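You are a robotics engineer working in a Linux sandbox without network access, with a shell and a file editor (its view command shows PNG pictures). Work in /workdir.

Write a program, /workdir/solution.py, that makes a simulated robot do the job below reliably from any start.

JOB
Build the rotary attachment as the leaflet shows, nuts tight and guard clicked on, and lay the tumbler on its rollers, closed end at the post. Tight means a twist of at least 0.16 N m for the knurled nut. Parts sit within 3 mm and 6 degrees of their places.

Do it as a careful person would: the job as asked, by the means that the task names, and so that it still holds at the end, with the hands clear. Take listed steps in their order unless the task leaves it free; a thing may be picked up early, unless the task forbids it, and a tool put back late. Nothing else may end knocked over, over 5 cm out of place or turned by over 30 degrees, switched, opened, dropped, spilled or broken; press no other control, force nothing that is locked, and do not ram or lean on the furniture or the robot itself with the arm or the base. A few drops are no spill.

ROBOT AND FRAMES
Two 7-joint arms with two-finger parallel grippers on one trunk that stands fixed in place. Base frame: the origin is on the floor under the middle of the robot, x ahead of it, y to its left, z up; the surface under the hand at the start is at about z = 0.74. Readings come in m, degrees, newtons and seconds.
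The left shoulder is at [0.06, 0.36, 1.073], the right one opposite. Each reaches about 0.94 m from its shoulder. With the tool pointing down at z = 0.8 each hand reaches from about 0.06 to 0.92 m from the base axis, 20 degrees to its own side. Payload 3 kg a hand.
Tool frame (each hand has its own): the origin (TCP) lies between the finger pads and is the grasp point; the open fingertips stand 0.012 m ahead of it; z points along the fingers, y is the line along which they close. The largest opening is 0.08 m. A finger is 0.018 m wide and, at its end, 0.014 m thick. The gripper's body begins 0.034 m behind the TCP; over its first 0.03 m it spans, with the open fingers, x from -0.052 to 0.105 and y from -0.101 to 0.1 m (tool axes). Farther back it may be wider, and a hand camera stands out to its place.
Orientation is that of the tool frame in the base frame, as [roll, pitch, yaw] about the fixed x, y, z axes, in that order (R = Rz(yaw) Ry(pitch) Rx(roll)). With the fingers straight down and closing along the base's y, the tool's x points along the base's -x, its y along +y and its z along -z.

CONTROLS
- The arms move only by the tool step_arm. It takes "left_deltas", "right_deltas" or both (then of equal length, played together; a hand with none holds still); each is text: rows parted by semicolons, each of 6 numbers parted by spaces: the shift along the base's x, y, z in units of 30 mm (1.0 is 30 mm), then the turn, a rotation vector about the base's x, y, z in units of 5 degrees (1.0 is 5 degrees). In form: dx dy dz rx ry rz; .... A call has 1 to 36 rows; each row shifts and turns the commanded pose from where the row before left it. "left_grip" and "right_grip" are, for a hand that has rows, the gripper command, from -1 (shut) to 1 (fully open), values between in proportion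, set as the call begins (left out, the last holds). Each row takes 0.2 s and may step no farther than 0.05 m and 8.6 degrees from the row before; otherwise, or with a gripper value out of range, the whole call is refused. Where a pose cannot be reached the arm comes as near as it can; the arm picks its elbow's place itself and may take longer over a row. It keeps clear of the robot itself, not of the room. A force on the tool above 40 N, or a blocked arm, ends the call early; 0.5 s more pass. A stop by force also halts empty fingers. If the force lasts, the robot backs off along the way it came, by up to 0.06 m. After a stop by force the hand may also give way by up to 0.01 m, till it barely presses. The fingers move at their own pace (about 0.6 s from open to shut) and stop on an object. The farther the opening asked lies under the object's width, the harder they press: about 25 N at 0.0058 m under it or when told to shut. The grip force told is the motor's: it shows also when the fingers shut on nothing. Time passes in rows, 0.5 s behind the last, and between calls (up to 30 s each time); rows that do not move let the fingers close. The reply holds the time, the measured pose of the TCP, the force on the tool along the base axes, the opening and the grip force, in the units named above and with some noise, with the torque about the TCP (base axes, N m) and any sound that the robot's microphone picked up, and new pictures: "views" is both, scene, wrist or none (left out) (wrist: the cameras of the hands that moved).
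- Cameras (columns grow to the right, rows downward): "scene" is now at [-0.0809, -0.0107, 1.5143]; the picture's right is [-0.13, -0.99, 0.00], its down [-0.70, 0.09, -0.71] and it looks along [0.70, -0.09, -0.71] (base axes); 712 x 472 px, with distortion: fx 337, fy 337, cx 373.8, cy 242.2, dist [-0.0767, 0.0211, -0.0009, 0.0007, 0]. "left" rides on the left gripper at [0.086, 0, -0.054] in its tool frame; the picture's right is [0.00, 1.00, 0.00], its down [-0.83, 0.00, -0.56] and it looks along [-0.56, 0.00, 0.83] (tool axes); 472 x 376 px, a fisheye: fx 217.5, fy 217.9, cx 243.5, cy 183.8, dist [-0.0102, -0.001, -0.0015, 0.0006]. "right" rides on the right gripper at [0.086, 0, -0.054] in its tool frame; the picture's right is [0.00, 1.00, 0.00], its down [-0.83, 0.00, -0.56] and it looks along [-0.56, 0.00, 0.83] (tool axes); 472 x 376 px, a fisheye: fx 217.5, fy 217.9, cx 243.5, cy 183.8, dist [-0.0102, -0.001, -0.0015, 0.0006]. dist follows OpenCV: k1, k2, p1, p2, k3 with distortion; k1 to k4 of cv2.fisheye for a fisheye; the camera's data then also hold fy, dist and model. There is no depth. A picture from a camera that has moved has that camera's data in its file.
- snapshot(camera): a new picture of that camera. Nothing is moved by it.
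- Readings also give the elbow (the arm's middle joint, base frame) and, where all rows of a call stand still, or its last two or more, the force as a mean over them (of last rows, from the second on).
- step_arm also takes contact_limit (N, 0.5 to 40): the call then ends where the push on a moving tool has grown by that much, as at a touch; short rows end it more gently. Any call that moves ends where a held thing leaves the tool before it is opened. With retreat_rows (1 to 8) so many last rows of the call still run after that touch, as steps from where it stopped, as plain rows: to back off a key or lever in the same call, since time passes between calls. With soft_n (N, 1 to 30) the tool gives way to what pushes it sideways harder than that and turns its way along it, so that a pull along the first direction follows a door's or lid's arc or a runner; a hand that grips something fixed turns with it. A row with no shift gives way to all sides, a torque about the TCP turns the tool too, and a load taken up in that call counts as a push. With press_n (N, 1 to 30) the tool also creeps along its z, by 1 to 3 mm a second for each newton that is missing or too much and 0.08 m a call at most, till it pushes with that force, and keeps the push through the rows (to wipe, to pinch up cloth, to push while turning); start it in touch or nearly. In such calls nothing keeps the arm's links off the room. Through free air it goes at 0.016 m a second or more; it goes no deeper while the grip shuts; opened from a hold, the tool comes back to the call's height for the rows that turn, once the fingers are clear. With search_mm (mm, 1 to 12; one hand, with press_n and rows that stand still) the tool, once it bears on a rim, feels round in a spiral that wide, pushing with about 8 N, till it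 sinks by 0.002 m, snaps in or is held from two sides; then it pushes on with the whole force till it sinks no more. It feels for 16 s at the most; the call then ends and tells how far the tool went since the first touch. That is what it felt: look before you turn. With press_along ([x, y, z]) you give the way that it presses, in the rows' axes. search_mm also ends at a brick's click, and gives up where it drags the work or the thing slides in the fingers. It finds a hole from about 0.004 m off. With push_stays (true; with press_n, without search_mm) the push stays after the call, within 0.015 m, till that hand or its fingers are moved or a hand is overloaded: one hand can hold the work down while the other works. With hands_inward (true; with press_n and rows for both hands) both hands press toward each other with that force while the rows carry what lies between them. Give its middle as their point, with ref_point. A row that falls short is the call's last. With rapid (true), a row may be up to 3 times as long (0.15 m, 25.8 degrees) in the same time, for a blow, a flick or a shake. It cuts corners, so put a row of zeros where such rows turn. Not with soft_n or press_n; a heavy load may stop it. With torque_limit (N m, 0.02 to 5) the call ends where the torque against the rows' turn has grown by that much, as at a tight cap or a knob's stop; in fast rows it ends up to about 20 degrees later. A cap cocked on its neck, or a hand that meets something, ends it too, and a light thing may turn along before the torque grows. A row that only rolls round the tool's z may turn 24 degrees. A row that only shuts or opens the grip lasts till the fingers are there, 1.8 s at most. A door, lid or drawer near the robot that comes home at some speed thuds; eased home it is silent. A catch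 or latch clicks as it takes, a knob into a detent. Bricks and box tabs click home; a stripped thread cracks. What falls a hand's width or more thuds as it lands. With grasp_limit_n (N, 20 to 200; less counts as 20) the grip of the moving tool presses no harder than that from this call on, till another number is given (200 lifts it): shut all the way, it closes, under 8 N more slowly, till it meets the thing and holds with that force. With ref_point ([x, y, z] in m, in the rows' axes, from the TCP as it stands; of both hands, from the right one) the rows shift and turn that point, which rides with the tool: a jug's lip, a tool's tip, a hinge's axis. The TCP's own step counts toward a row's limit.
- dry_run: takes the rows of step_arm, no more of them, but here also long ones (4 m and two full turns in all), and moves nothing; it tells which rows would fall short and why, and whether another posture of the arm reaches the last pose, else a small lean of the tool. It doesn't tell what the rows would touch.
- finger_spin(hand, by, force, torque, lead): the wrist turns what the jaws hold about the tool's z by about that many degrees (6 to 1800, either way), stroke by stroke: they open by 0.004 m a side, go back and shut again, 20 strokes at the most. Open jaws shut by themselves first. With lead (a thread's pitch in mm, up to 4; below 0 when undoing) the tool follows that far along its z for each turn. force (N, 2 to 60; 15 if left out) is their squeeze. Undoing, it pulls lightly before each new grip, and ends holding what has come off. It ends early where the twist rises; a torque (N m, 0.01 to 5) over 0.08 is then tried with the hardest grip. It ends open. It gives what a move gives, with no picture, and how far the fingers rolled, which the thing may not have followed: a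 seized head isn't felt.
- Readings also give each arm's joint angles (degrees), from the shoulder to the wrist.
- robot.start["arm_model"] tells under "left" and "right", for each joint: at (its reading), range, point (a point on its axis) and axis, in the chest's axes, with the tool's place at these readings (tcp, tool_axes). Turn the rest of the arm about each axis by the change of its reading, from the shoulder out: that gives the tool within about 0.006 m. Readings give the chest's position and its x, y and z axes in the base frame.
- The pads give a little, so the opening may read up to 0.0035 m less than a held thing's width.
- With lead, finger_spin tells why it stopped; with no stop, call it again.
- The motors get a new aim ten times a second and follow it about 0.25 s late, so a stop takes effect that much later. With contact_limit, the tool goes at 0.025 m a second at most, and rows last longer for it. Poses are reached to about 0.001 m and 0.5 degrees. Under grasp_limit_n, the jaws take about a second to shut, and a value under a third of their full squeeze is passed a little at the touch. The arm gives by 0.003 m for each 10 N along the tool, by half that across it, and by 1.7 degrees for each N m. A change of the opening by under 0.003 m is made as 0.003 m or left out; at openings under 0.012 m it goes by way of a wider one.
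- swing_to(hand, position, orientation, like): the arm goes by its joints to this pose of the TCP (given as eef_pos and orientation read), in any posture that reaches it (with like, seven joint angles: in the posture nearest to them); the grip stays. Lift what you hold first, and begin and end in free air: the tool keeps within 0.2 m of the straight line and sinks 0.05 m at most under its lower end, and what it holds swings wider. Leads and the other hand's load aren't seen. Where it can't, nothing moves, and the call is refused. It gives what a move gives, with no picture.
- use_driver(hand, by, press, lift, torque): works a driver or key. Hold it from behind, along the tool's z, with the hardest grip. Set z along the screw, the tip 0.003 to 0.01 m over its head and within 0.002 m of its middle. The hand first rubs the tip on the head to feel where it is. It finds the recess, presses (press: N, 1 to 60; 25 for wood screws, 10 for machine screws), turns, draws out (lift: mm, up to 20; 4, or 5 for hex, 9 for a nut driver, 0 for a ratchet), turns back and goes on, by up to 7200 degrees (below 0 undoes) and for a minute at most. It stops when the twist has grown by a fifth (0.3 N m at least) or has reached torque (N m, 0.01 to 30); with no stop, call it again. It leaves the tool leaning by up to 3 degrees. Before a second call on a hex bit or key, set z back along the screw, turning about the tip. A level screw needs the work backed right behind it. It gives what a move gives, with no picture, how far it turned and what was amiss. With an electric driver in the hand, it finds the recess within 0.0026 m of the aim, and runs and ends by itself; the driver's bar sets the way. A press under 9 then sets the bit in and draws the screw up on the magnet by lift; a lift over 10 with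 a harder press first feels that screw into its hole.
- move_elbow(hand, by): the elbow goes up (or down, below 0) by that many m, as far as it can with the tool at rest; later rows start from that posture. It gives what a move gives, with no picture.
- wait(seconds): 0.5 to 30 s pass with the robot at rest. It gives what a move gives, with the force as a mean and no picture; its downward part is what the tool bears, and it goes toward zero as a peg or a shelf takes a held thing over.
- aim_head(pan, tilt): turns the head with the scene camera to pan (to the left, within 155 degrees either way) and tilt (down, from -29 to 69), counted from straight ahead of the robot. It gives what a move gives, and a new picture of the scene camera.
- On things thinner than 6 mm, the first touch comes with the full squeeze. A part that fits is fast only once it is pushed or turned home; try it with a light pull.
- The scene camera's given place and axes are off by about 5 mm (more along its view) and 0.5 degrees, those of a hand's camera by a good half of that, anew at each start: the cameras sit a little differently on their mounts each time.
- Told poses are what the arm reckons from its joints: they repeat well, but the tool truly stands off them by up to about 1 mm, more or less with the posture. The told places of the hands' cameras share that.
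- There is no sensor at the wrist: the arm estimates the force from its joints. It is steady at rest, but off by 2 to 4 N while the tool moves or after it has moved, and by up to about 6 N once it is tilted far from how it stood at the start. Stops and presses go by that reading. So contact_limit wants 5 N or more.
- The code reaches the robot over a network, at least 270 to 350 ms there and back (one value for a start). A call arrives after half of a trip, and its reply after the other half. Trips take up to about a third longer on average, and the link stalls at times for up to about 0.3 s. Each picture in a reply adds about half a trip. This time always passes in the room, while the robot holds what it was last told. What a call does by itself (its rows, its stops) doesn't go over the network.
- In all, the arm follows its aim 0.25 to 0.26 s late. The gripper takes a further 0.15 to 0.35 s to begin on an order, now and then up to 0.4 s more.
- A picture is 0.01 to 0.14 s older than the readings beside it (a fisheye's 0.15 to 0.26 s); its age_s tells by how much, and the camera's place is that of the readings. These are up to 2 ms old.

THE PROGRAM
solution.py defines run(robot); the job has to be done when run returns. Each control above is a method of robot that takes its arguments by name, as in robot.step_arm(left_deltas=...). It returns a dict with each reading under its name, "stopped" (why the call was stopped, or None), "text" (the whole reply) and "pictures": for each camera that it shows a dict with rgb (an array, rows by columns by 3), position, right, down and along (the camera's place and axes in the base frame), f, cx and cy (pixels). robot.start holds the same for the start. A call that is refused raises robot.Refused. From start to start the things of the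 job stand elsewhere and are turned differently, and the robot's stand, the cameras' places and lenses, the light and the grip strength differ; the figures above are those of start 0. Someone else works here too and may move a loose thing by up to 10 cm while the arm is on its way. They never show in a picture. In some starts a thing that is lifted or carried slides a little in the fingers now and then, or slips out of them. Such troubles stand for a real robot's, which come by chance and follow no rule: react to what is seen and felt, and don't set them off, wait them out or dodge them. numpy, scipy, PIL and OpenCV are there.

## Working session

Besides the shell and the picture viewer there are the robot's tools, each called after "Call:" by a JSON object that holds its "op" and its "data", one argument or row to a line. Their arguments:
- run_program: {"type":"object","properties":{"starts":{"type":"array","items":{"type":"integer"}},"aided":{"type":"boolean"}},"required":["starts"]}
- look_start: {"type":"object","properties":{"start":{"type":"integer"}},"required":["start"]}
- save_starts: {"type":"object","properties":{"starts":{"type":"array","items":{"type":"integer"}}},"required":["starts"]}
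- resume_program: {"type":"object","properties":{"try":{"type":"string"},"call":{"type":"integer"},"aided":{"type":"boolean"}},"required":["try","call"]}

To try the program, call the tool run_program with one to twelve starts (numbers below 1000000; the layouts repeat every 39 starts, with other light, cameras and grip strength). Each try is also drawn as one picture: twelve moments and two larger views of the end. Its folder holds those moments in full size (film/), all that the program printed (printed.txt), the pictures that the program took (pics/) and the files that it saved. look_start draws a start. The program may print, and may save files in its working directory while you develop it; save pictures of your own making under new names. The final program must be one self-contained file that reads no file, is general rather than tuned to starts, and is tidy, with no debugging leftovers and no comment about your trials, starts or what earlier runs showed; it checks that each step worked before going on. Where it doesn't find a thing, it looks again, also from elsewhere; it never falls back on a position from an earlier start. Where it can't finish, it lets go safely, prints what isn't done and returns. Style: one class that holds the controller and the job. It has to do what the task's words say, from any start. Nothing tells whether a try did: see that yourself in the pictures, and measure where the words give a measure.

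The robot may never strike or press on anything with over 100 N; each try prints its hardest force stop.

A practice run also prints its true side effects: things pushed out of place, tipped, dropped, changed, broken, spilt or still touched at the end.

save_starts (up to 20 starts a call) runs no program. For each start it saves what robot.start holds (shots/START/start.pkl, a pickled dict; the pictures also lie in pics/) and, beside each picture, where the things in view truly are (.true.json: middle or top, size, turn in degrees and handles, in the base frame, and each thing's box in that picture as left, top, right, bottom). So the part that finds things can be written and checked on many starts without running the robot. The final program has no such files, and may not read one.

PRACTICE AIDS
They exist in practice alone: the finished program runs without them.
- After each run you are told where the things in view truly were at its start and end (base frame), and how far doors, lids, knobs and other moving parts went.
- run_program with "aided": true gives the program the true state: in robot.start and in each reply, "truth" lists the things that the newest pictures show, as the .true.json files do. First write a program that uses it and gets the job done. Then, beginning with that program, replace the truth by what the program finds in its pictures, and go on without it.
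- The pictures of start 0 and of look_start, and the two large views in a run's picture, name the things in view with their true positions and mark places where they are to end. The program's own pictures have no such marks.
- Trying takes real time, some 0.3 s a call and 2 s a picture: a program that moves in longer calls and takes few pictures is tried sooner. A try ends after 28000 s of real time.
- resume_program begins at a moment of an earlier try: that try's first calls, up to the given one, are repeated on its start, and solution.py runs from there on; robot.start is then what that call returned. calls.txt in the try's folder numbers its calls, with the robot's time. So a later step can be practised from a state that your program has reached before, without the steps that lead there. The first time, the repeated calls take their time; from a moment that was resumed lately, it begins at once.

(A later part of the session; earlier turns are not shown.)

```bash
cd /workdir; ls; ls parts dev; wc -l parts/*; cat parts/a_geom.py parts/b_parts.py
```

```text
build.sh
dev
parts
pics
runs
shots
solution.py
src
start0
dev:
a.png
cam.py
lib0.py
lib1.py
m.png
m1.png
m2.png
m2.py
m3.png
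meas.py
mont.py
off.py
par1.pkl
par2.pkl
sol.py
t1.py
t2.py
t3.py
t4.py
t5.py
t6.py
t7.py
truth.py
u1.py
u2.py

parts:
a_geom.py
b_parts.py
c_vision.py
d_plan.py
e_job.py
  198 parts/a_geom.py
  112 parts/b_parts.py
  248 parts/c_vision.py
  190 parts/d_plan.py
  205 parts/e_job.py
  953 total
"""Builds the rotary attachment in the leaflet's order and lays the tumbler on its rollers.

Every part has a model made of boxes and rods. The hand cameras find the parts by colour and fit the
models to the edges in the pictures; the same models give a height map against which grasps, paths
and hand-overs are planned. Each part is looked at before it is taken, in the hand above its pins,
and again when it is seated.
"""
import itertools
import math
from functools import lru_cache
from types import SimpleNamespace as Record

import cv2
import numpy as np
from scipy.spatial.transform import Rotation

MM = 0.001
X, Y, Z = np.eye(3)
TABLE = 0.74
HANDS = {'left': 1, 'right': -1}


# ---------------------------------------------------------------------------------------- geometry

def frame(at=(0, 0, 0), turn=None):
    """A rigid transform from a position and a rotation matrix."""
    T = np.eye(4)
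    T[:3, 3] = at
    if turn is not None:
        T[:3, :3] = turn
    return T


def rot(axis, degrees):
    """The rotation matrix for a turn about a unit axis."""
    return cv2.Rodrigues(np.asarray(axis, float) * math.radians(degrees))[0]


def rotvec(turn):
    return Rotation.from_matrix(turn).as_rotvec()


def swing(start, end):
    """The smallest rotation that takes one unit vector to another."""
    axis = np.cross(start, end)
    if np.linalg.norm(axis) < 1e-9:
        axis = np.cross(start, np.roll(start, 1) + [0.1, 0.2, 0.3])
    return rot(unit(axis), angle(start, end))


def angle(a, b):
    return math.degrees(math.acos(np.clip(np.dot(a, b), -1, 1)))


def unit(v):
    v = np.asarray(v, float)
    return v / (np.linalg.norm(v, axis=-1, keepdims=True) + 1e-12)


def inverse(T):
    return frame(-T[:3, :3].T @ T[:3, 3], T[:3, :3].T)


def carry(T, points):
    return np.asarray(points, float) @ T[:3, :3].T + T[:3, 3]


def shifted(T, shift):
    return frame(T[:3, 3] + shift, T[:3, :3])


def turned(T, turn, pivot):
    """A pose rotated about a point."""
    return frame(pivot + turn @ (T[:3, 3] - pivot), turn @ T[:3, :3])


def box(stuff, x, y, z):
    """A box from its bounds in millimetres."""
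    bounds = np.sort(np.array([x, y, z], float)) * MM
    return Record(stuff=stuff, round=False, pose=frame(bounds.mean(1)), half=(bounds[:, 1] - bounds[:, 0]) / 2)


def rod(stuff, diameter, x, y, z):
    """A cylinder in millimetres; of x, y and z the one along its axis is a (low, high) pair."""
    axis = [np.ndim(v) for v in (x, y, z)].index(1)
    low, high = (x, y, z)[axis]
    turn = np.roll(np.eye(3), axis + 1, axis=0)
    return Record(stuff=stuff, round=True, pose=frame([np.mean(v) * MM for v in (x, y, z)], turn),
                  half=np.array([diameter, diameter, high - low]) * MM / 2)


def moved(solid, T):
    return Record(stuff=solid.stuff, round=solid.round, pose=T @ solid.pose, half=solid.half)


def gather(placed):
    """Packs (shape, pose) pairs into arrays of solids in the base frame."""
    rows = [(i, solid, pose @ solid.pose) for i, (shape, pose) in enumerate(placed) for solid in shape]
    poses = np.array([r[2] for r in rows])
    return Record(owner=np.array([r[0] for r in rows]), stuff=np.array([r[1].stuff for r in rows]),
                  round=np.array([r[1].round for r in rows]), half=np.array([r[1].half for r in rows]),
                  R=poses[:, :3, :3], at=poses[:, :3, 3])


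def cast(solids, origin, rays):
    """The first solid on each ray (-1 for none), the distance to it and its normal there."""
    o = np.einsum('mji,mj->mi', solids.R, origin - solids.at)
    reach = np.linalg.norm(solids.half, axis=1)[:, None]
    ahead = (solids.at - origin) @ rays.T
    m, n = np.nonzero((ahead > -reach) & ((o * o).sum(1)[:, None] - ahead ** 2 < reach ** 2))
    o, h, is_round = o[m], solids.half[m], solids.round[m]
    d = np.einsum('kji,kj->ki', solids.R[m], rays[n])
    d[np.abs(d) < 1e-9] = 1e-9
    enter, leave = (-np.sign(d) * h - o) / d, (np.sign(d) * h - o) / d
    a, b = (d[:, :2] ** 2).sum(1), (d[:, :2] * o[:, :2]).sum(1)
    root = np.sqrt(np.maximum(b * b - a * ((o[:, :2] ** 2).sum(1) - h[:, 0] ** 2), 0))
    enter[is_round, :2] = ((-b - root) / a)[is_round, None]
    leave[is_round, :2] = ((-b + root) / a)[is_round, None]
    t, face = enter.max(1), enter.argmax(1)
    hits = np.nonzero((t < leave.min(1)) & (t > 0))[0]
    hits = hits[np.argsort(-t[hits])]
    first = np.full(len(rays), -1)
    first[n[hits]] = hits
    seen = first >= 0
    k = first[seen]
    local = np.eye(3)[face[k]] * -np.sign(d[k])
    curved = is_round[k] & (face[k] < 2)
    local[curved] = unit((o[k] + t[k, None] * d[k]) * [1, 1, 0])[curved]
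    index, distance, normal = np.full(len(rays), -1), np.full(len(rays), 9.0), np.zeros((len(rays), 3))
    index[seen], distance[seen], normal[seen] = m[k], t[k], np.einsum('kij,kj->ki', solids.R[m[k]], local)
    return index, distance, normal


def from_above(shape, pose, xs, ys):
    """The height (-1 where there is none) and the stuff of a shape over a grid."""
    eye = pose[:3, 3] + 100 * Z
    grid = np.stack(np.meshgrid(xs, ys, [pose[2, 3]], indexing='ij'), -1).reshape(-1, 3)
    solids = gather([(shape, pose)])
    rays = unit(grid - eye)
    index, distance, _ = cast(solids, eye, rays)
    height = np.where(index >= 0, eye[2] + distance * rays[:, 2], -1)
    stuff = np.where(index >= 0, solids.stuff[index], '')
    return height.reshape(len(xs), -1).astype(np.float32), stuff.reshape(len(xs), -1)


def gap(shape, points):
    """The signed distance of points from a shape."""
    least = np.full(points.shape[:-1], np.inf)
    for solid in shape:
        local = carry(inverse(solid.pose), points)
        q = np.abs(local) - solid.half
        if solid.round:
            q = np.stack([np.hypot(local[..., 0], local[..., 1]) - solid.half[0], q[..., 2]], -1)
        least = np.minimum(least, np.linalg.norm(np.maximum(q, 0), axis=-1) + np.minimum(q.max(-1), 0))
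    return least


def skin(shape, pitch):
    """Points spread over the surfaces of a shape."""
    points = []
    for solid in shape:
        axes = [np.linspace(-1, 1, int(2 * h / pitch) + 2) for h in solid.half]
        grid = np.stack(np.meshgrid(*axes), -1).reshape(-1, 3)
        grid = grid[np.abs(grid).max(1) == 1]
        if solid.round:
            grid[:, :2] = unit(grid[:, :2]) * np.abs(grid[:, :2]).max(1, keepdims=True)
        points.append(carry(solid.pose, grid * solid.half))
    return np.vstack(points)


def creases(shape, eye, pitch):
    """Points and directions along the edges and outlines of a shape, for an eye in its frame."""
    points, tangents = [], []
    for solid in shape:
        radius, _, height = solid.half
        if solid.round:
            angles = np.linspace(0, 2 * np.pi, int(np.clip(2 * np.pi * radius / pitch, 6, 80)), endpoint=False)
            ring = np.stack([np.cos(angles), np.sin(angles), 0 * angles], 1)
            for end in (height, -height) if height > 0.3 * MM else (0,):
                points.append(carry(solid.pose, ring * radius + end * Z))
                tangents.append(ring[:, [1, 0, 2]] * [-1, 1, 0] @ solid.pose[:3, :3].T)
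            ex, ey, _ = (eye - solid.pose[:3, 3]) @ solid.pose[:3, :3]
            spread = math.acos(min(1, radius / (math.hypot(ex, ey) + 1e-9)))
            sides = [math.atan2(ey, ex) + side * spread for side in (1, -1)]
            lines = [(2, radius * np.array([[math.cos(a), math.sin(a), 0] for a in sides]))]
        else:
            corners = np.array([[0, 1, 1], [0, 1, -1], [0, -1, 1], [0, -1, -1]])
            lines = [(axis, np.roll(corners, axis, 1) * solid.half) for axis in range(3)]
        for axis, starts in lines:
            if solid.half[axis] > 0.3 * MM:
                count = int(np.clip(2 * solid.half[axis] / pitch, 2, 60))
                local = np.repeat(starts[:, None], count, 1)
                local[..., axis] = ((np.arange(count) + 0.5) / count * 2 - 1) * solid.half[axis]
                points.append(carry(solid.pose, local.reshape(-1, 3)))
                tangents.append(np.tile(solid.pose[:3, axis], (len(points[-1]), 1)))
    return np.vstack(points), np.vstack(tangents)


# ------------------------------------------------------------------------------------------- parts

SIDES = (1, -1)
PLATE_TOP = 14
ROWS = (-54.5, 118.5)
LYING = rot(Y, 90)


def kind_of(name, stuff, shape, rests=(Z,), halves=False, pinches=(), seats=(), sign=None, loose=False):
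    """A kind of thing.

    stuff: the colour it is found by; rests: the own axes that can point up; halves: whether half a
    turn about its z leaves it the same; pinches: (point in mm, closing axis, width in mm, cost);
    seats: its places in the plate's frame; sign: the shape to scan for, if not the whole;
    loose: whether it often lies askew.
    """
    is_round = all(solid.round for solid in shape)
    points = skin(shape, 4 * MM)
    turns = range(0, 360, 15) if is_round else (0, 180) if halves else (0,)
    return Record(name=name, stuff=stuff, shape=shape, rests=rests, round=is_round, pinches=pinches,
                  turns=np.array([frame(turn=rot(Z, a)) for a in turns]), seats=seats, sign=sign or shape,
                  loose=loose, skin=points, middle=(points.min(0) + points.max(0)) / 2,
                  radius=np.linalg.norm(np.ptp(points, axis=0)) / 2)


def seat(u, v, height, turn=None):
    return frame(np.array([u, v, PLATE_TOP + height]) * MM, turn)


def pins(diameter, us, vs, top):
    return [rod('steel', diameter, u, v, (13, top)) for u in us for v in vs]


BASE = kind_of('base', 'blue', [box('blue', (-140, 140), (-60, 60), (3, 13.3))]
               + pins(4.5, [-113.5], (29, -29), 27) + pins(4, [-80], (50, -50), 24) + pins(5.5, [90.5], [0], 36)
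               + pins(4.5, ROWS, (35, -35), 58) + pins(4, ROWS, (13, -13), 25) + pins(5.5, ROWS, [0], 73))
TRAY = kind_of('tray', 'white', [box('white', (-45, 45), (-129, 129), (0, 5))]
               + [box('white', (22 * s, 31 * s), (20, 122), (5, 13)) for s in SIDES]
               + [rod('steel', 4, 0, y, (5, 12)) for y in (0, -55)],
               sign=[box('white', (-45, 45), (-129, 129), (0, 5))])
LEAFLET = kind_of('leaflet', 'white', [moved(box('white', (0, 1), (-211, 211), (0, 297)), frame(2 * MM * Z, rot(Y, 30)))],
                  sign=[box('white', (0, 16), (-211, 211), (0, 4))])
CRADLE = kind_of('cradle', 'white', [box('white', (-50, 68), (-29, 29), (0, 4))]
                 + [box('white', x, (-29, 29), (4, 10)) for x in ((-42, -30), (48, 60))]
                 + [box('white', x, (13.5 * s, 20 * s), (10, 25)) for x in ((-42, -30), (48, 60)) for s in SIDES])
BLOCK = kind_of('bearing block', 'brass', [box('brass', (-8, 8), (-17, 17), (0, 26))]
                + [box('brass', (-8, 8), (4.6 * s, 17 * s), (26, 35)) for s in SIDES]
                + [rod('dark', 6, 0, 11 * s, z) for s in SIDES for z in ((35, 35.1), (-0.1, 0))],
                rests=(Z, X, Y, -Z), halves=True,
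                pinches=[((0, 0, 25), X, 16, 0), ((0, 0, 17), X, 16, 0.6), ((0, 0, 20), Y, 34, 1)],
                seats=[seat(u, v, 0) for u in ROWS for v in (24, -24)])
MOTOR = kind_of('motor', 'black', [box('steel', (-21, 21), (-36, 36), (0, 6)), box('black', (-13, 13), (-21, 21), (6, 46)),
                                   box('white', (-10.3, 10.3), (-7.1, 7.1), (46, 46.1)),
                                   rod('steel', 5, (21, 28), 0, 24.5), rod('white', 19, (28, 38), 0, 24.5)]
                + [box('steel', (13 * s, 21 * s), (-21, 21), (6, 46)) for s in SIDES]
                + [rod('dark', 6.6, 0, 29 * s, (6, 6.1)) for s in SIDES],
                rests=(Z, X, -Z), pinches=[((0, 0, 32), Y, 42, 0), ((0, 0, 43), X, 42, 1)], seats=[seat(-113.5, 0, 0)])
ROLLER = kind_of('roller', 'black', [rod('black', 26, 0, 0, (-66, 83.5)), rod('white', 30, 0, 0, (-107.5, -97.5)),
                                     rod('steel', 8, 0, 0, (-97.5, -66)), rod('steel', 8, 0, 0, (83.5, 108))],
                 rests=(X,), pinches=[((0, 0, 8 + d), Y, 26, abs(d) / 40) for d in (0, -20, 20, -55, 60)],
                 seats=[seat(23.5, v, 30, LYING) for v in (24, -24)])
BAR = kind_of('keeper bar', 'red', [box('red', (-8, 8), (-43, 43), (0, 10))]
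              + [rod('dark', d, 0, y, (10, 10.1)) for d, y in ((7, 0), (6, 35), (6, -35))],
              rests=(Z, X), halves=True, loose=True,
              pinches=[((0, y, 8), X, 16, abs(y) / 25) for y in (0, 14, -14, 30, -30)], seats=[seat(u, 0, 35) for u in ROWS])
NUT = kind_of('knurled nut', 'black', [rod('black', 22.3, 0, 0, (5, 15)), rod('steel', 12, 0, 0, (0, 5)),
                                       rod('dark', 6, 0, 0, (15, 15.1)), rod('dark', 6, 0, 0, (-0.1, 0))],
              rests=(Z, X, -Z), loose=True, pinches=[((0, 0, 11), Y, 22, 0)], seats=[seat(u, 0, 45) for u in ROWS])
GUARD = kind_of('gear guard', 'yellow', [box('yellow', (-9.5, 9.5), (-56, 56), (50, 54))]
                + [box('yellow', (-9.5, 9.5), (42 * s, 56 * s), (0, 50)) for s in SIDES],
                rests=(Z, X, -Z), halves=True,
                pinches=[((0, y, 53), X, 19, abs(y) / 60) for y in (0, 33, -33)]
                + [((0, 49 * s, 50), X, 19, 0.4) for s in SIDES] + [((0, 49 * s, 25), Y, 14, 2) for s in SIDES],
                seats=[seat(-80, 0, 0)])
POST = kind_of('stop post', 'green', [rod('white', 14, 0, 0, (0, 78)), rod('green', 14, 0, 0, (78, 96))],
               rests=(Z, X), pinches=[((0, 0, 84), Y, 14, 0), ((0, 0, 62), Y, 14, 0.5)], seats=[seat(90.5, 0, 0)])
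TUMBLER = kind_of('tumbler', 'black', [rod('mirror', 56, 0, 0, (0, 112)), rod('black', 53, 0, 0, (112, 112.1))],
                  rests=(Z, X), pinches=[((0, 0, z), Y, 56, (z - 56) / 40) for z in (56, 75, 85, 92, 99)],
                  seats=[seat(82.5, 0, 63.2, LYING.T)])
ORDER = (BLOCK, MOTOR, ROLLER, BAR, NUT, GUARD, POST, TUMBLER)

HAND_BODY = [box('hand', (-21, 21), (-103, 103), (-100, -34)), box('hand', (20, 105), (-13, 13), (-85, -40)),
             box('hand', (-52, -20), (-25, 25), (-85, -38)), rod('hand', 96, 0, 0, (-260, -100))]


def fingers(opening, grow=0):
    """Both fingers in the tool frame at an opening (m), thickened by some millimetres."""
    inner = opening / MM / 2
    pieces = ((9, 0, 14.5, -6, 12), (9.5, 4, 21, -14, -5), (10.5, 3, 28, -34, -14))
    return [box('hand', (-w - grow, w + grow), (s * (inner + near), s * (inner + far + grow)), (back - grow, tip + grow))
            for w, near, far, back, tip in pieces for s in SIDES]


def resting(kind, up, yaw, at):
    """The pose of a thing that stands over a point with the given own axis up."""
    turn = rot(Z, yaw) @ swing(up, Z)
    centre = turn @ kind.middle
    return frame(np.asarray(at) - [centre[0], centre[1], (kind.skin @ turn[2]).min()], turn)


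def middle(thing):
    return carry(thing.pose, thing.kind.middle)


def mismatch(kind, a, b):
    """The distance (m) and the angle (degrees) between two poses of a thing, symmetry allowed for."""
    distance = np.linalg.norm(carry(a, kind.middle) - carry(b, kind.middle))
    if kind.round:
        return distance, angle(a[:3, 2], b[:3, 2])
    return distance, math.degrees(min(np.linalg.norm(rotvec((a @ turn)[:3, :3] @ b[:3, :3].T)) for turn in kind.turns))
```

```bash
cd /workdir; cat parts/c_vision.py; cat parts/d_plan.py
```

```text
# ------------------------------------------------------------------------------------------ vision

# Mean and spread of log(red / green), log(blue / green) and log brightness, against the hand's grey.
COLOURS = {
    'blue': ((-0.30, 0.54, -0.25), (0.14, 0.20, 0.7)), 'brass': ((0.29, -0.36, -0.3), (0.12, 0.17, 0.7)),
    'red': ((1.0, 0.06, -0.2), (0.45, 0.16, 0.7)), 'yellow': ((0.16, -1.0, 0.0), (0.14, 0.42, 0.7)),
    'green': ((-0.72, -0.40, -0.35), (0.32, 0.22, 0.7)), 'black': ((0.02, 0.01, -1.3), (0.14, 0.14, 0.7)),
    'dark': ((0.2, -0.1, -1.6), (0.7, 0.5, 0.7)), 'white': ((0.005, -0.04, 0.55), (0.06, 0.065, 0.6)),
    'steel': ((-0.02, 0.03, 0.15), (0.08, 0.14, 0.6)), 'mirror': ((-0.07, 0.07, -0.15), (0.1, 0.12, 0.45)),
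    'table': ((-0.11, 0.085, 0.3), (0.06, 0.065, 0.7)), 'bench': ((-0.34, -0.15, 0.2), (0.1, 0.08, 0.7)),
}
STUFFS = list(COLOURS)
RESTING = (20 * MM, 20 * MM, 0.05 * MM, 0.0005, 0.0005, 0.4)
ASKEW = (20 * MM, 20 * MM, 4 * MM, 0.3, 0.3, 0.4)
MOUNTING = (4 * MM, 4 * MM, 5 * MM, 0.008, 0.008, 0.008)
CONVINCING = 0.5


def lens_of(picture):
    return Record(f=np.array([picture['f'], picture['fy']]), centre=np.array([picture['cx'], picture['cy']]),
                  k=np.array(picture['dist'], float))


def bend(lens, off_axis):
    """The fisheye's ratio of the radius in the picture to the angle from its axis."""
    a2, k = np.minimum(off_axis * off_axis, 2.5), lens.k
    return 1 + a2 * (k[0] + a2 * (k[1] + a2 * (k[2] + a2 * k[3])))


def eye_of(view):
    return view.told @ view.camera.error


def project(view, points):
    eye = eye_of(view)
    q = (points - eye[:3, 3]) @ eye[:3, :3]
    r = np.hypot(q[..., 0], q[..., 1]) + 1e-12
    off_axis = np.arctan2(r, q[..., 2])
    return q[..., :2] * (off_axis * bend(view.lens, off_axis) / r)[..., None] * view.lens.f + view.lens.centre


def rays_of(view, pixels):
    flat = (pixels - view.lens.centre) / view.lens.f
    radius = np.linalg.norm(flat, axis=-1, keepdims=True) + 1e-12
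    off_axis = radius
    for _ in range(3):
        off_axis = radius / bend(view.lens, off_axis)
    return np.concatenate([flat / radius * np.sin(off_axis), np.cos(off_axis)], -1) @ eye_of(view)[:3, :3].T


def sample(image, pixels):
    """Bilinear values of an image at pixel positions of any shape; zero outside it."""
    flat = np.asarray(pixels, np.float32).reshape(-1, 2)
    size = len(flat)
    flat = np.concatenate([flat, np.zeros((256 - size % 256, 2), np.float32)]).reshape(-1, 256, 2)
    values = cv2.remap(image, flat, None, cv2.INTER_LINEAR, borderMode=cv2.BORDER_CONSTANT)
    return values.reshape((-1,) + image.shape[2:])[:size].reshape(np.shape(pixels)[:-1] + image.shape[2:])


def view_of(picture, camera, tool, opening):
    """A hand camera's picture made ready for use. Its lowest rows show the hand, which gives the grey."""
    rgb = np.asarray(picture['rgb'], np.float32)
    height, width = rgb.shape[:2]
    lens = lens_of(picture)
    grey = np.median(rgb[-30:-5, width // 3:2 * width // 3].reshape(-1, 3), 0)
    even = cv2.GaussianBlur(rgb / np.maximum(grey, 5), (0, 0), 0.7)
    logs = np.log(even + 0.1)
    tone = np.stack([logs[..., 0] - logs[..., 1], logs[..., 2] - logs[..., 1], np.log(even.mean(2) + 0.1)])
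    inside = cv2.erode((cv2.medianBlur(rgb.max(2), 5) > 0.08 * grey.mean()).astype(np.uint8), np.ones((3, 3)))
    field = np.zeros((height, width), np.uint8)
    cv2.fillConvexPoly(field, cv2.convexHull(cv2.findNonZero(inside)), 1)
    field = cv2.erode(field, np.ones((11, 11)), borderValue=0)
    field[int(lens.centre[1] + 0.60 * lens.f[1]):] = 0
    u, _, v = np.linalg.svd(np.array([picture['right'], picture['down'], picture['along']], float).T)
    return Record(lens=lens, camera=camera, told=frame(picture['position'], u @ v), tool=tool, opening=opening,
                  shade=np.sqrt(even), tone=tone, field=field.astype(np.float32), likeness={})


def likeness(view, stuff):
    """How much each pixel looks like a stuff, from 0 to 1."""
    if stuff not in view.likeness:
        mean, spread = (np.array(v, np.float32)[:, None, None] for v in COLOURS[stuff])
        far = (((view.tone - mean) / spread) ** 2).sum(0)
        view.likeness[stuff] = 1 / (1 + (far / 1.8) ** 3)
    return view.likeness[stuff]


def covered(view, placed, margin):
    """The pixels that (shape, pose) pairs cover, widened by some pixels."""
    mask = np.zeros(view.field.shape, np.uint8)
    for shape, pose in placed:
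        for solid in shape:
            pixels = project(view, carry(pose, skin([solid], max(solid.half.max() / 4, 3 * MM))))
            pixels = pixels[np.linalg.norm(pixels - view.lens.centre, axis=1) < 1.6 * view.lens.f[0]]
            if len(pixels) > 2:
                cv2.fillConvexPoly(mask, cv2.convexHull(np.round(pixels).astype(np.int32)), 1)
    return cv2.dilate(mask, np.ones((2 * margin + 1,) * 2)).astype(np.float32)


def open_field(view):
    """The pixels that show the room and not the hand."""
    return view.field * (1 - covered(view, [(fingers(view.opening, 2), view.tool)], 3))


def outline(view, thing, others):
    """The edges of a thing that a view should show: points, pixels, normals and the stuff on both sides."""
    eye, pose = eye_of(view)[:3, 3], thing.pose
    pixel = np.linalg.norm(middle(thing) - eye) / view.lens.f[0]
    points, tangents = creases(thing.kind.shape, carry(inverse(pose), eye), 2.2 * pixel)
    points, tangents = carry(pose, points), tangents @ pose[:3, :3].T
    pixels = project(view, points)
    keep = sample(view.field, pixels) > 0.99
    if keep.sum() < 8:
        return None
    points, tangents, pixels = points[keep], tangents[keep], pixels[keep]
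    normals = unit(project(view, points + 1e-4 * tangents) - pixels)[:, ::-1] * [-1, 1]
    placed = [(thing.kind.shape, pose), (fingers(view.opening, 1.5), view.tool)]
    solids = gather(placed + [(other.kind.shape, other.pose) for other in others if other is not thing])
    index, distance, face = cast(solids, eye, rays_of(view, np.vstack([pixels - 0.1 * normals, pixels + 0.1 * normals])))
    stuff = np.where(index >= 0, solids.stuff[index], 'table').reshape(2, -1)
    owner = np.where(index >= 0, solids.owner[index], -1).reshape(2, -1)
    distance, face = distance.reshape(2, -1), face.reshape(2, -1, 3)
    near = distance.argmin(0), np.arange(len(points))
    keep = (np.abs(distance[near] - np.linalg.norm(points - eye, axis=1)) < 1.5 * MM) & (owner == 0).any(0)
    keep &= (stuff[0] != stuff[1]) | ((face[0] * face[1]).sum(1) < 0.7) | (np.ptp(distance, axis=0) > 3 * MM)
    keep &= (owner[near] != 1) & ~((stuff == 'hand').any(0) & (stuff == 'black').any(0))
    if keep.sum() < 8:
        return None
    stuff[stuff == 'hand'] = 'black'
    return Record(points=points[keep], pixels=pixels[keep], normals=normals[keep], stuff=stuff[:, keep],
                  own=(owner == 0)[:, keep])


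def edge_offsets(view, edges, span):
    """How far along its normal each expected edge lies in the picture, and how well it fits there."""
    steps = np.arange(-math.ceil(span) - 2, math.ceil(span) + 2.1, 0.5)
    lines = edges.pixels[:, None] + steps[:, None] * edges.normals[:, None]
    shade = sample(view.shade, lines)
    slope = np.linalg.norm(shade[:, 5:-3] - shade[:, 3:-5], axis=2)
    drop = np.zeros((2,) + slope.shape, np.float32)
    inner = np.zeros_like(drop)
    for stuff in np.unique(edges.stuff):
        like = sample(likeness(view, stuff), lines)
        for side, (here, there) in enumerate(((like[:, :-8], like[:, 8:]), (like[:, 8:], like[:, :-8]))):
            rows = edges.stuff[side] == stuff
            drop[side, rows], inner[side, rows] = (here - there)[rows], here[rows]
    border = edges.stuff[0] != edges.stuff[1]
    own = (inner * edges.own[..., None]).max(0)
    colour = np.where(border[:, None], (0.3 + 0.7 * np.clip(1.5 * drop.max(0), 0, 1)) * (0.3 + 0.7 * own), 0.6 * inner.min(0))
    steps = steps[4:-4]
    crest = (slope >= np.roll(slope, 1, 1)) & (slope >= np.roll(slope, -1, 1))
    crest[:, [0, -1]] = False
    merit = crest * colour * slope / (slope + 0.025)
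    best = (merit * (0.4 + slope) * np.exp(-0.5 * (steps / span) ** 2)).argmax(1).clip(1, len(steps) - 2)
    rows = np.arange(len(best))
    a, b, c = (slope[rows, best + i] for i in (-1, 0, 1))
    return steps[best] + 0.25 * np.clip((a - c) / np.minimum(a - 2 * b + c, -1e-6), -1, 1), merit[rows, best]


def fit(things, views, others, spreads, spans=(6, 4, 2.5, 1.5), axes=np.eye(3), cameras=()):
    """Moves things, and the given cameras on their mounts, until the models' edges lie on the pictures'.

    Each thing is held to its first pose by six spreads (shifts and turns along the given axes).
    Afterwards it has a quality from 0 to 1 and the number of edge points that were in view.
    """
    size = 6 * (len(things) + len(cameras))
    stiffness = 1 / np.concatenate(list(spreads) + [MOUNTING] * len(cameras)) ** 2
    drift = np.zeros(size)
    for slot, camera in enumerate(cameras, len(things)):
        drift[6 * slot:6 * slot + 6] = np.r_[camera.error[:3, 3], rotvec(camera.error[:3, :3])]
    for span in spans:
        tables, offsets, merits, owners = [], [], [], []
        for (slot, thing), view in itertools.product(enumerate(things), views):
            edges = outline(view, thing, others)
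            if edges is None:
                continue
            offset, merit = edge_offsets(view, edges, span)
            nudged = project(view, edges.points + 1e-5 * np.eye(3)[:, None]) - edges.pixels
            pull = (nudged * edges.normals).sum(2).T / 1e-5
            table = np.zeros((len(offset), size))
            table[:, 6 * slot:6 * slot + 6] = np.hstack([pull @ axes, np.cross(edges.points - middle(thing), pull) @ axes])
            for column, camera in enumerate(cameras, len(things)):
                if camera is view.camera:
                    eye = eye_of(view)
                    lever = np.cross(edges.points - eye[:3, 3], pull)
                    table[:, 6 * column:6 * column + 6] = -np.hstack([pull @ eye[:3, :3], lever @ eye[:3, :3]])
            tables.append(table)
            offsets.append(offset)
            merits.append(merit)
            owners.append(np.full(len(offset), slot))
        if not tables:
            for thing in things:
                thing.quality, thing.support = 0, 0
            return
        table, offset, merit, owner = (np.concatenate(v) for v in (tables, offsets, merits, owners))
        step = np.zeros(size)
        for width in (span, span / 2, span / 3):
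            weight = merit / (1 + ((offset - table @ step) / width) ** 2) / max(1, span / 2) ** 2
            normal = table.T @ (table * weight[:, None]) + np.diag(stiffness)
            step = np.linalg.solve(normal, table.T @ (weight * offset) - stiffness * drift)
        drift += step
        for slot, thing in enumerate(things):
            shift, turn = step[6 * slot:6 * slot + 3], step[6 * slot + 3:6 * slot + 6]
            thing.pose = shifted(turned(thing.pose, cv2.Rodrigues(axes @ turn)[0], middle(thing)), axes @ shift)
            mine = owner == slot
            closeness = np.exp(-0.5 * ((offset - table @ step)[mine] / 0.9) ** 2)
            thing.support = int(mine.sum())
            thing.quality = float((np.minimum(1, merit[mine] / 0.4) * closeness).sum() / (thing.support + 8))
        for slot, camera in enumerate(cameras, len(things)):
            camera.error = camera.error @ frame(step[6 * slot:6 * slot + 3], cv2.Rodrigues(step[6 * slot + 3:6 * slot + 6])[0])


def scan(kind, up, views, known, area, floor, count):
    """Likely poses, best first, of a thing that rests with the given axis up inside an area ((x0, x1), (y0, y1))."""
    cell = 2 * MM if kind.radius < 0.1 else 3 * MM
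    model = resting(kind, up, 0, (0, 0, 0)) if kind.sign is kind.shape else np.eye(4)
    half = int((kind.radius if kind.radius < 0.2 else 0.22) / cell) + 5
    ticks = np.arange(-half, half + 1) * cell
    heights, stuffs = from_above(kind.sign, model, ticks, ticks)
    stuff = kind.stuff if (stuffs == kind.stuff).any() else stuffs[half, half]
    core = (stuffs == stuff).astype(np.float32)
    rim = cv2.dilate(core, cv2.getStructuringElement(cv2.MORPH_ELLIPSE, (7, 7))) - core
    pattern = core / core.sum() - 0.6 * rim / rim.sum()
    level = floor + np.median(heights[core > 0]) - 2 * MM
    grid = np.stack(np.meshgrid(np.arange(*area[0], cell), np.arange(*area[1], cell), [level], indexing='ij'), -1)[:, :, 0]
    votes, weights = np.full(grid.shape[:2], 0.0), np.full(grid.shape[:2], 0.05)
    for view in views:
        taken = covered(view, [(t.kind.shape, t.pose) for t in known if middle(t)[2] > TABLE + 0.01 and t.kind is not BASE], 1)
        pixels = project(view, grid)
        weight = sample(open_field(view) * (1 - taken), pixels) * (0.25 / np.linalg.norm(grid - view.told[:3, 3], axis=2)) ** 2
        votes += weight * sample(likeness(view, stuff), pixels)
        weights += weight
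    evidence = ((votes / weights) ** 2).astype(np.float32)
    steps = 1 if kind.round and abs(up[2]) > 0.5 else int(np.clip(kind.radius / (1.2 * MM), 16, 90))
    best, yaws = np.full(evidence.shape, -1, np.float32), np.zeros(evidence.shape)
    for yaw in np.arange(steps) * 360 / steps:
        kernel = cv2.warpAffine(pattern, cv2.getRotationMatrix2D((half, half), yaw, 1), pattern.shape)
        score = cv2.filter2D(evidence, -1, kernel, borderType=cv2.BORDER_CONSTANT)
        yaws[score > best] = yaw
        best = np.maximum(best, score)
    found = []
    while len(found) < count and best.max() > 0.1:
        i, j = np.unravel_index(best.argmax(), best.shape)
        found.append((float(best[i, j]), frame((*grid[i, j, :2], floor), rot(Z, yaws[i, j])) @ model))
        cv2.circle(best, (int(j), int(i)), int(max(0.014, 0.25 * kind.radius) / cell), -1, -1)
    return found


# ----------------------------------------------------------------------------- reach and clearance

DOWN = np.diag([-1.0, 1.0, -1.0])
REACH = 0.709
AREA = ((0.42, 1.04), (-0.54, 0.58))
MAP_CORNER, MAP_SIZE = np.array([0.3, -0.7]), (850, 1450)
PAD_CENTRE = 3 * MM
SPARE = {'pick': 10 * MM, 'put': 6 * MM}


def pointing(yaw, lean):
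    """A tool orientation: straight down with the camera toward the robot, leaned forward, then turned."""
    return rot(Z, yaw) @ rot(Y, -lean) @ DOWN


def posture(hand, tools):
    """For tool poses: the wrist centres, their distance from the shoulder and the last joint's angle."""
    shoulder = np.array([0.06, 0.36 * HANDS[hand], 1.073])
    along = tools[..., :3, 2]
    flange = tools[..., :3, 3] - 0.21 * along
    backward = unit(shoulder - flange)
    forearm = backward + 0.5 * Z
    offset = unit(forearm - (forearm * along).sum(-1, keepdims=True) * along)
    wrist = flange + 0.088 * offset
    roll = np.degrees(np.arctan2((offset * tools[..., :3, 1]).sum(-1), (offset * tools[..., :3, 0]).sum(-1)))
    return wrist, np.linalg.norm(wrist - shoulder, axis=-1), (roll * HANDS[hand] + 225) % 360 - 225


def blend(hand, a, b, count):
    """Poses from a to b that turn the way round which the last joint allows."""
    tilts, yaws = [], []
    for pose in (a, b):
        tilt = swing(-Z, pose[:3, 2])
        upright = tilt.T @ pose[:3, :3]
        yaw = math.degrees(math.atan2(-upright[0, 1], upright[1, 1]))
        heading = math.degrees(math.atan2(pose[1, 3] - 0.36 * HANDS[hand], pose[0, 3] - 0.06))
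        expected = heading + posture(hand, pose)[2] * HANDS[hand]
        tilts.append(rotvec(tilt))
        yaws.append(expected + (yaw - expected + 180) % 360 - 180)
    turn = math.hypot(yaws[1] - yaws[0], math.degrees(np.linalg.norm(tilts[1] - tilts[0])))
    count = max(count, math.ceil(turn / 8), 1)
    return [frame(a[:3, 3] + t * (b[:3, 3] - a[:3, 3]),
                  cv2.Rodrigues(tilts[0] + t * (tilts[1] - tilts[0]))[0] @ rot(Z, yaws[0] + t * (yaws[1] - yaws[0])) @ DOWN)
            for t in np.arange(1, count + 1) / count]


def way_out(tool):
    """The direction nearest to straight up in which the pads slide along what they hold."""
    return unit(Z - tool[2, 1] * tool[:3, 1])


def widened(heights, radius):
    return cv2.dilate(heights, cv2.getStructuringElement(cv2.MORPH_ELLIPSE, (2 * radius + 1,) * 2))


def terrain(things, strangers):
    """Height maps of the table with these things on it, widened by several margins."""
    heights = np.full(MAP_SIZE, TABLE, np.float32) if strangers is None else strangers.copy()
    for thing in things:
        points = (carry(thing.pose, thing.kind.skin)[:, :2] - MAP_CORNER) / MM
        low = np.clip(points.min(0).astype(int), 0, np.array(MAP_SIZE) - 1)
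        high = np.clip(points.max(0).astype(int) + 2, low + 1, MAP_SIZE)
        key = np.round(thing.pose, 4).tobytes()
        if getattr(thing, 'relief', (None,))[0] != key:
            xs, ys = (MAP_CORNER[i] + np.arange(low[i], high[i]) * MM for i in (0, 1))
            thing.relief = key, low, from_above(thing.kind.shape, thing.pose, xs, ys)[0]
        _, (i, j), relief = thing.relief
        patch = heights[i:i + relief.shape[0], j:j + relief.shape[1]]
        np.maximum(patch, relief, out=patch)
    close, near = widened(heights, 2), widened(heights, 5)
    clear = widened(near, 7)
    return Record(bare=heights, close=close, near=near, clear=clear, far=cv2.dilate(clear, np.ones((85, 85))))


def headroom(heights, points):
    """How far the lowest of each set of points stands above a height map."""
    i = np.clip((points[..., 0] - MAP_CORNER[0]) / MM + 0.5, 0, MAP_SIZE[0] - 1).astype(np.int32)
    j = np.clip((points[..., 1] - MAP_CORNER[1]) / MM + 0.5, 0, MAP_SIZE[1] - 1).astype(np.int32)
    return (points[..., 2] - heights[i, j]).min(-1)


def spread_over(poses, points):
    """Points carried by each of many poses."""
    poses = np.asarray(poses, np.float32)
    return points.astype(np.float32) @ poses[:, :3, :3].transpose(0, 2, 1) + poses[:, None, :3, 3]


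@lru_cache(None)
def hand_points(opening_mm):
    """Points on the fingers at an opening, and points on the rest of the hand."""
    body = np.vstack([skin(HAND_BODY[:-1], 10 * MM), skin(HAND_BODY[-1:], 18 * MM)])
    return skin(fingers(opening_mm * MM), 5.5 * MM), body[gap(HAND_BODY, body) > -MM]


def rate(hand, tools, opening, ground):
    """A cost for each tool pose; infinite where the arm cannot take it or the hand would touch something."""
    wrist, stretch, roll = posture(hand, tools)
    lean = np.degrees(np.arccos(np.clip(-tools[:, 2, 2], -1, 1)))
    cost = (lean / 30) ** 2 + (np.maximum(stretch - 0.68, 0) / 0.02) ** 2 + ((roll + 40) / 190) ** 4
    able = (stretch < REACH) & (stretch > 0.3) & (roll > -198) & (roll < 108) & (lean < 68)
    able &= headroom(ground.far, wrist[:, None]) > 0.06
    rows = np.nonzero(able)[0]
    tips, body = hand_points(round(opening / MM))
    tips = spread_over(tools[rows], tips)
    keep = headroom(ground.close, tips) > 0.8 * MM
    rows, tips = rows[keep], tips[keep]
    body = spread_over(tools[rows], body)
    result = np.full(len(tools), np.inf)
    result[rows] = (cost[rows] + 0.7 * (headroom(ground.near, tips) < 2 * MM) + 0.2 * (headroom(ground.clear, tips) < 2 * MM)
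                    + np.clip(1 - headroom(ground.clear, body) / (12 * MM), 0, 1.5))
    result[rows[headroom(ground.near, body) < 2.5 * MM]] = np.inf
    return result


def grasps_of(kind):
    """The ways to hold a kind of thing: tool poses in its frame, with the widths and costs."""
    if not hasattr(kind, 'grasps'):
        pad = np.array([(x, 0, z) for x in range(-7, 8, 2) for z in range(-4, 11, 2)]) * MM
        found = []
        for (point, axis, width, cost), sign in itertools.product(kind.pinches, (1,) if kind.round else SIDES):
            tips, body = hand_points(width + 6)
            for lean, back in itertools.product(np.arange(-180, 180, 7.5), (0, 3, 6, 9)):
                along = rot(axis, lean) @ -Z
                tool = frame(np.array(point) * MM - (PAD_CENTRE + back * MM) * along,
                             np.array([np.cross(sign * axis, along), sign * axis, along]).T)
                touch = (gap(kind.shape, carry(tool, pad + width * MM / 2 * Y)) < 0.5 * MM).mean()
                if (touch > 0.14 and gap(kind.shape, carry(tool, body[body[:, 2] > -0.09])).min() > 3 * MM
                        and gap(kind.shape, carry(tool, tips)).min() > 1.5 * MM):
                    found.append((tool, width * MM, cost + back / 8 + (0.12 / touch) ** 2))
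        kind.grasps = Record(**dict(zip(('tool', 'width', 'cost'), map(np.array, zip(*found)))))
    return kind.grasps


def alike(kind, pose):
    """The poses in which a thing looks the same as in this one."""
    if not kind.round:
        return pose @ kind.turns
    level = math.degrees(math.atan2(pose[2, 1], pose[2, 0])) if abs(pose[2, 2]) < 0.995 else 0
    return np.array([pose @ frame(turn=rot(Z, level + a)) for a in np.arange(0, 360, 15 if abs(pose[2, 2]) > 0.5 else 5)])


def holds(hand, kind, poses, grips, widths, spare, ground, slant=8):
    """For each pose of a thing and each grip on it: the least cost and the tool pose that has it."""
    costs = np.full((len(poses), len(grips)), np.inf)
    tools = np.zeros(costs.shape + (4, 4))
    for row, pose in enumerate(poses):
        options = alike(kind, pose)[None] @ grips[:, None]
        tilt = np.degrees(np.arcsin(np.clip(np.abs(options[..., 2, 1]), 0, 1)))
        cost = np.full(tilt.shape, np.inf)
        for width in np.unique(widths):
            chosen = (widths == width)[:, None] & (tilt < slant) & (options[..., 2, 2] < -0.35)
            if chosen.any():
                cost[chosen] = rate(hand, options[chosen], min(width + spare, 0.08), ground) + tilt[chosen] / 15
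        costs[row], tools[row] = cost.min(1), options[np.arange(len(grips)), cost.argmin(1)]
    return costs, tools


def survey_table(views, things):
    """Where the table top is bare, and the heights of unknown things on it, carved from several views."""
    cell = 4
    xs, ys = (MAP_CORNER[i] + (np.arange(math.ceil(MAP_SIZE[i] / cell)) + 0.5) * cell * MM for i in (0, 1))
    grid = np.stack(np.meshgrid(xs, ys, [TABLE], indexing='ij'), -1)[:, :, 0]
    layers = []
    for view in views:
        known = covered(view, [(t.kind.shape, t.pose) for t in things], 3)
        tape = likeness(view, 'yellow') > 0.3
        floor = np.maximum(likeness(view, 'table'), likeness(view, 'bench')) > 0.4
        layers.append(np.dstack([open_field(view), floor * (1 - known), np.maximum(floor | tape, known)]).astype(np.float32))

    def votes(points):
        seen = np.array([sample(layer, project(view, points)) > 0.5 for view, layer in zip(views, layers)])
        near = np.array([np.linalg.norm(points - view.told[:3, 3], axis=-1) < 0.55 for view in views])
        return (seen & seen[..., :1] & near[..., None]).sum(0)

    count = votes(grid)
    bare = cv2.morphologyEx((count[..., 1] > 0.6 * count[..., 0]).astype(np.uint8), cv2.MORPH_OPEN, np.ones((3, 3)))
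    top = np.zeros(bare.shape, np.uint8)
    if bare.any():
        cv2.fillConvexPoly(top, cv2.convexHull(cv2.findNonZero(bare)), 1)
    standing = cv2.morphologyEx(top * (count[..., 0] > 1) * (count[..., 2] == 0), cv2.MORPH_OPEN, np.ones((2, 2))) > 0
    heights = np.full(bare.shape, TABLE, np.float32)
    for level in np.arange(1, 20) * 0.01:
        heights[standing] = TABLE + level
        above = votes(grid[standing] + level * Z)
        standing[standing] = (above[:, 0] > 0) & (above[:, 2] == 0)
    full = [np.kron(layer, np.ones((cell, cell), layer.dtype))[:MAP_SIZE[0], :MAP_SIZE[1]].copy()
            for layer in (cv2.erode(top, np.ones((7, 7))), heights)]
    return full[0] > 0, full[1]
```

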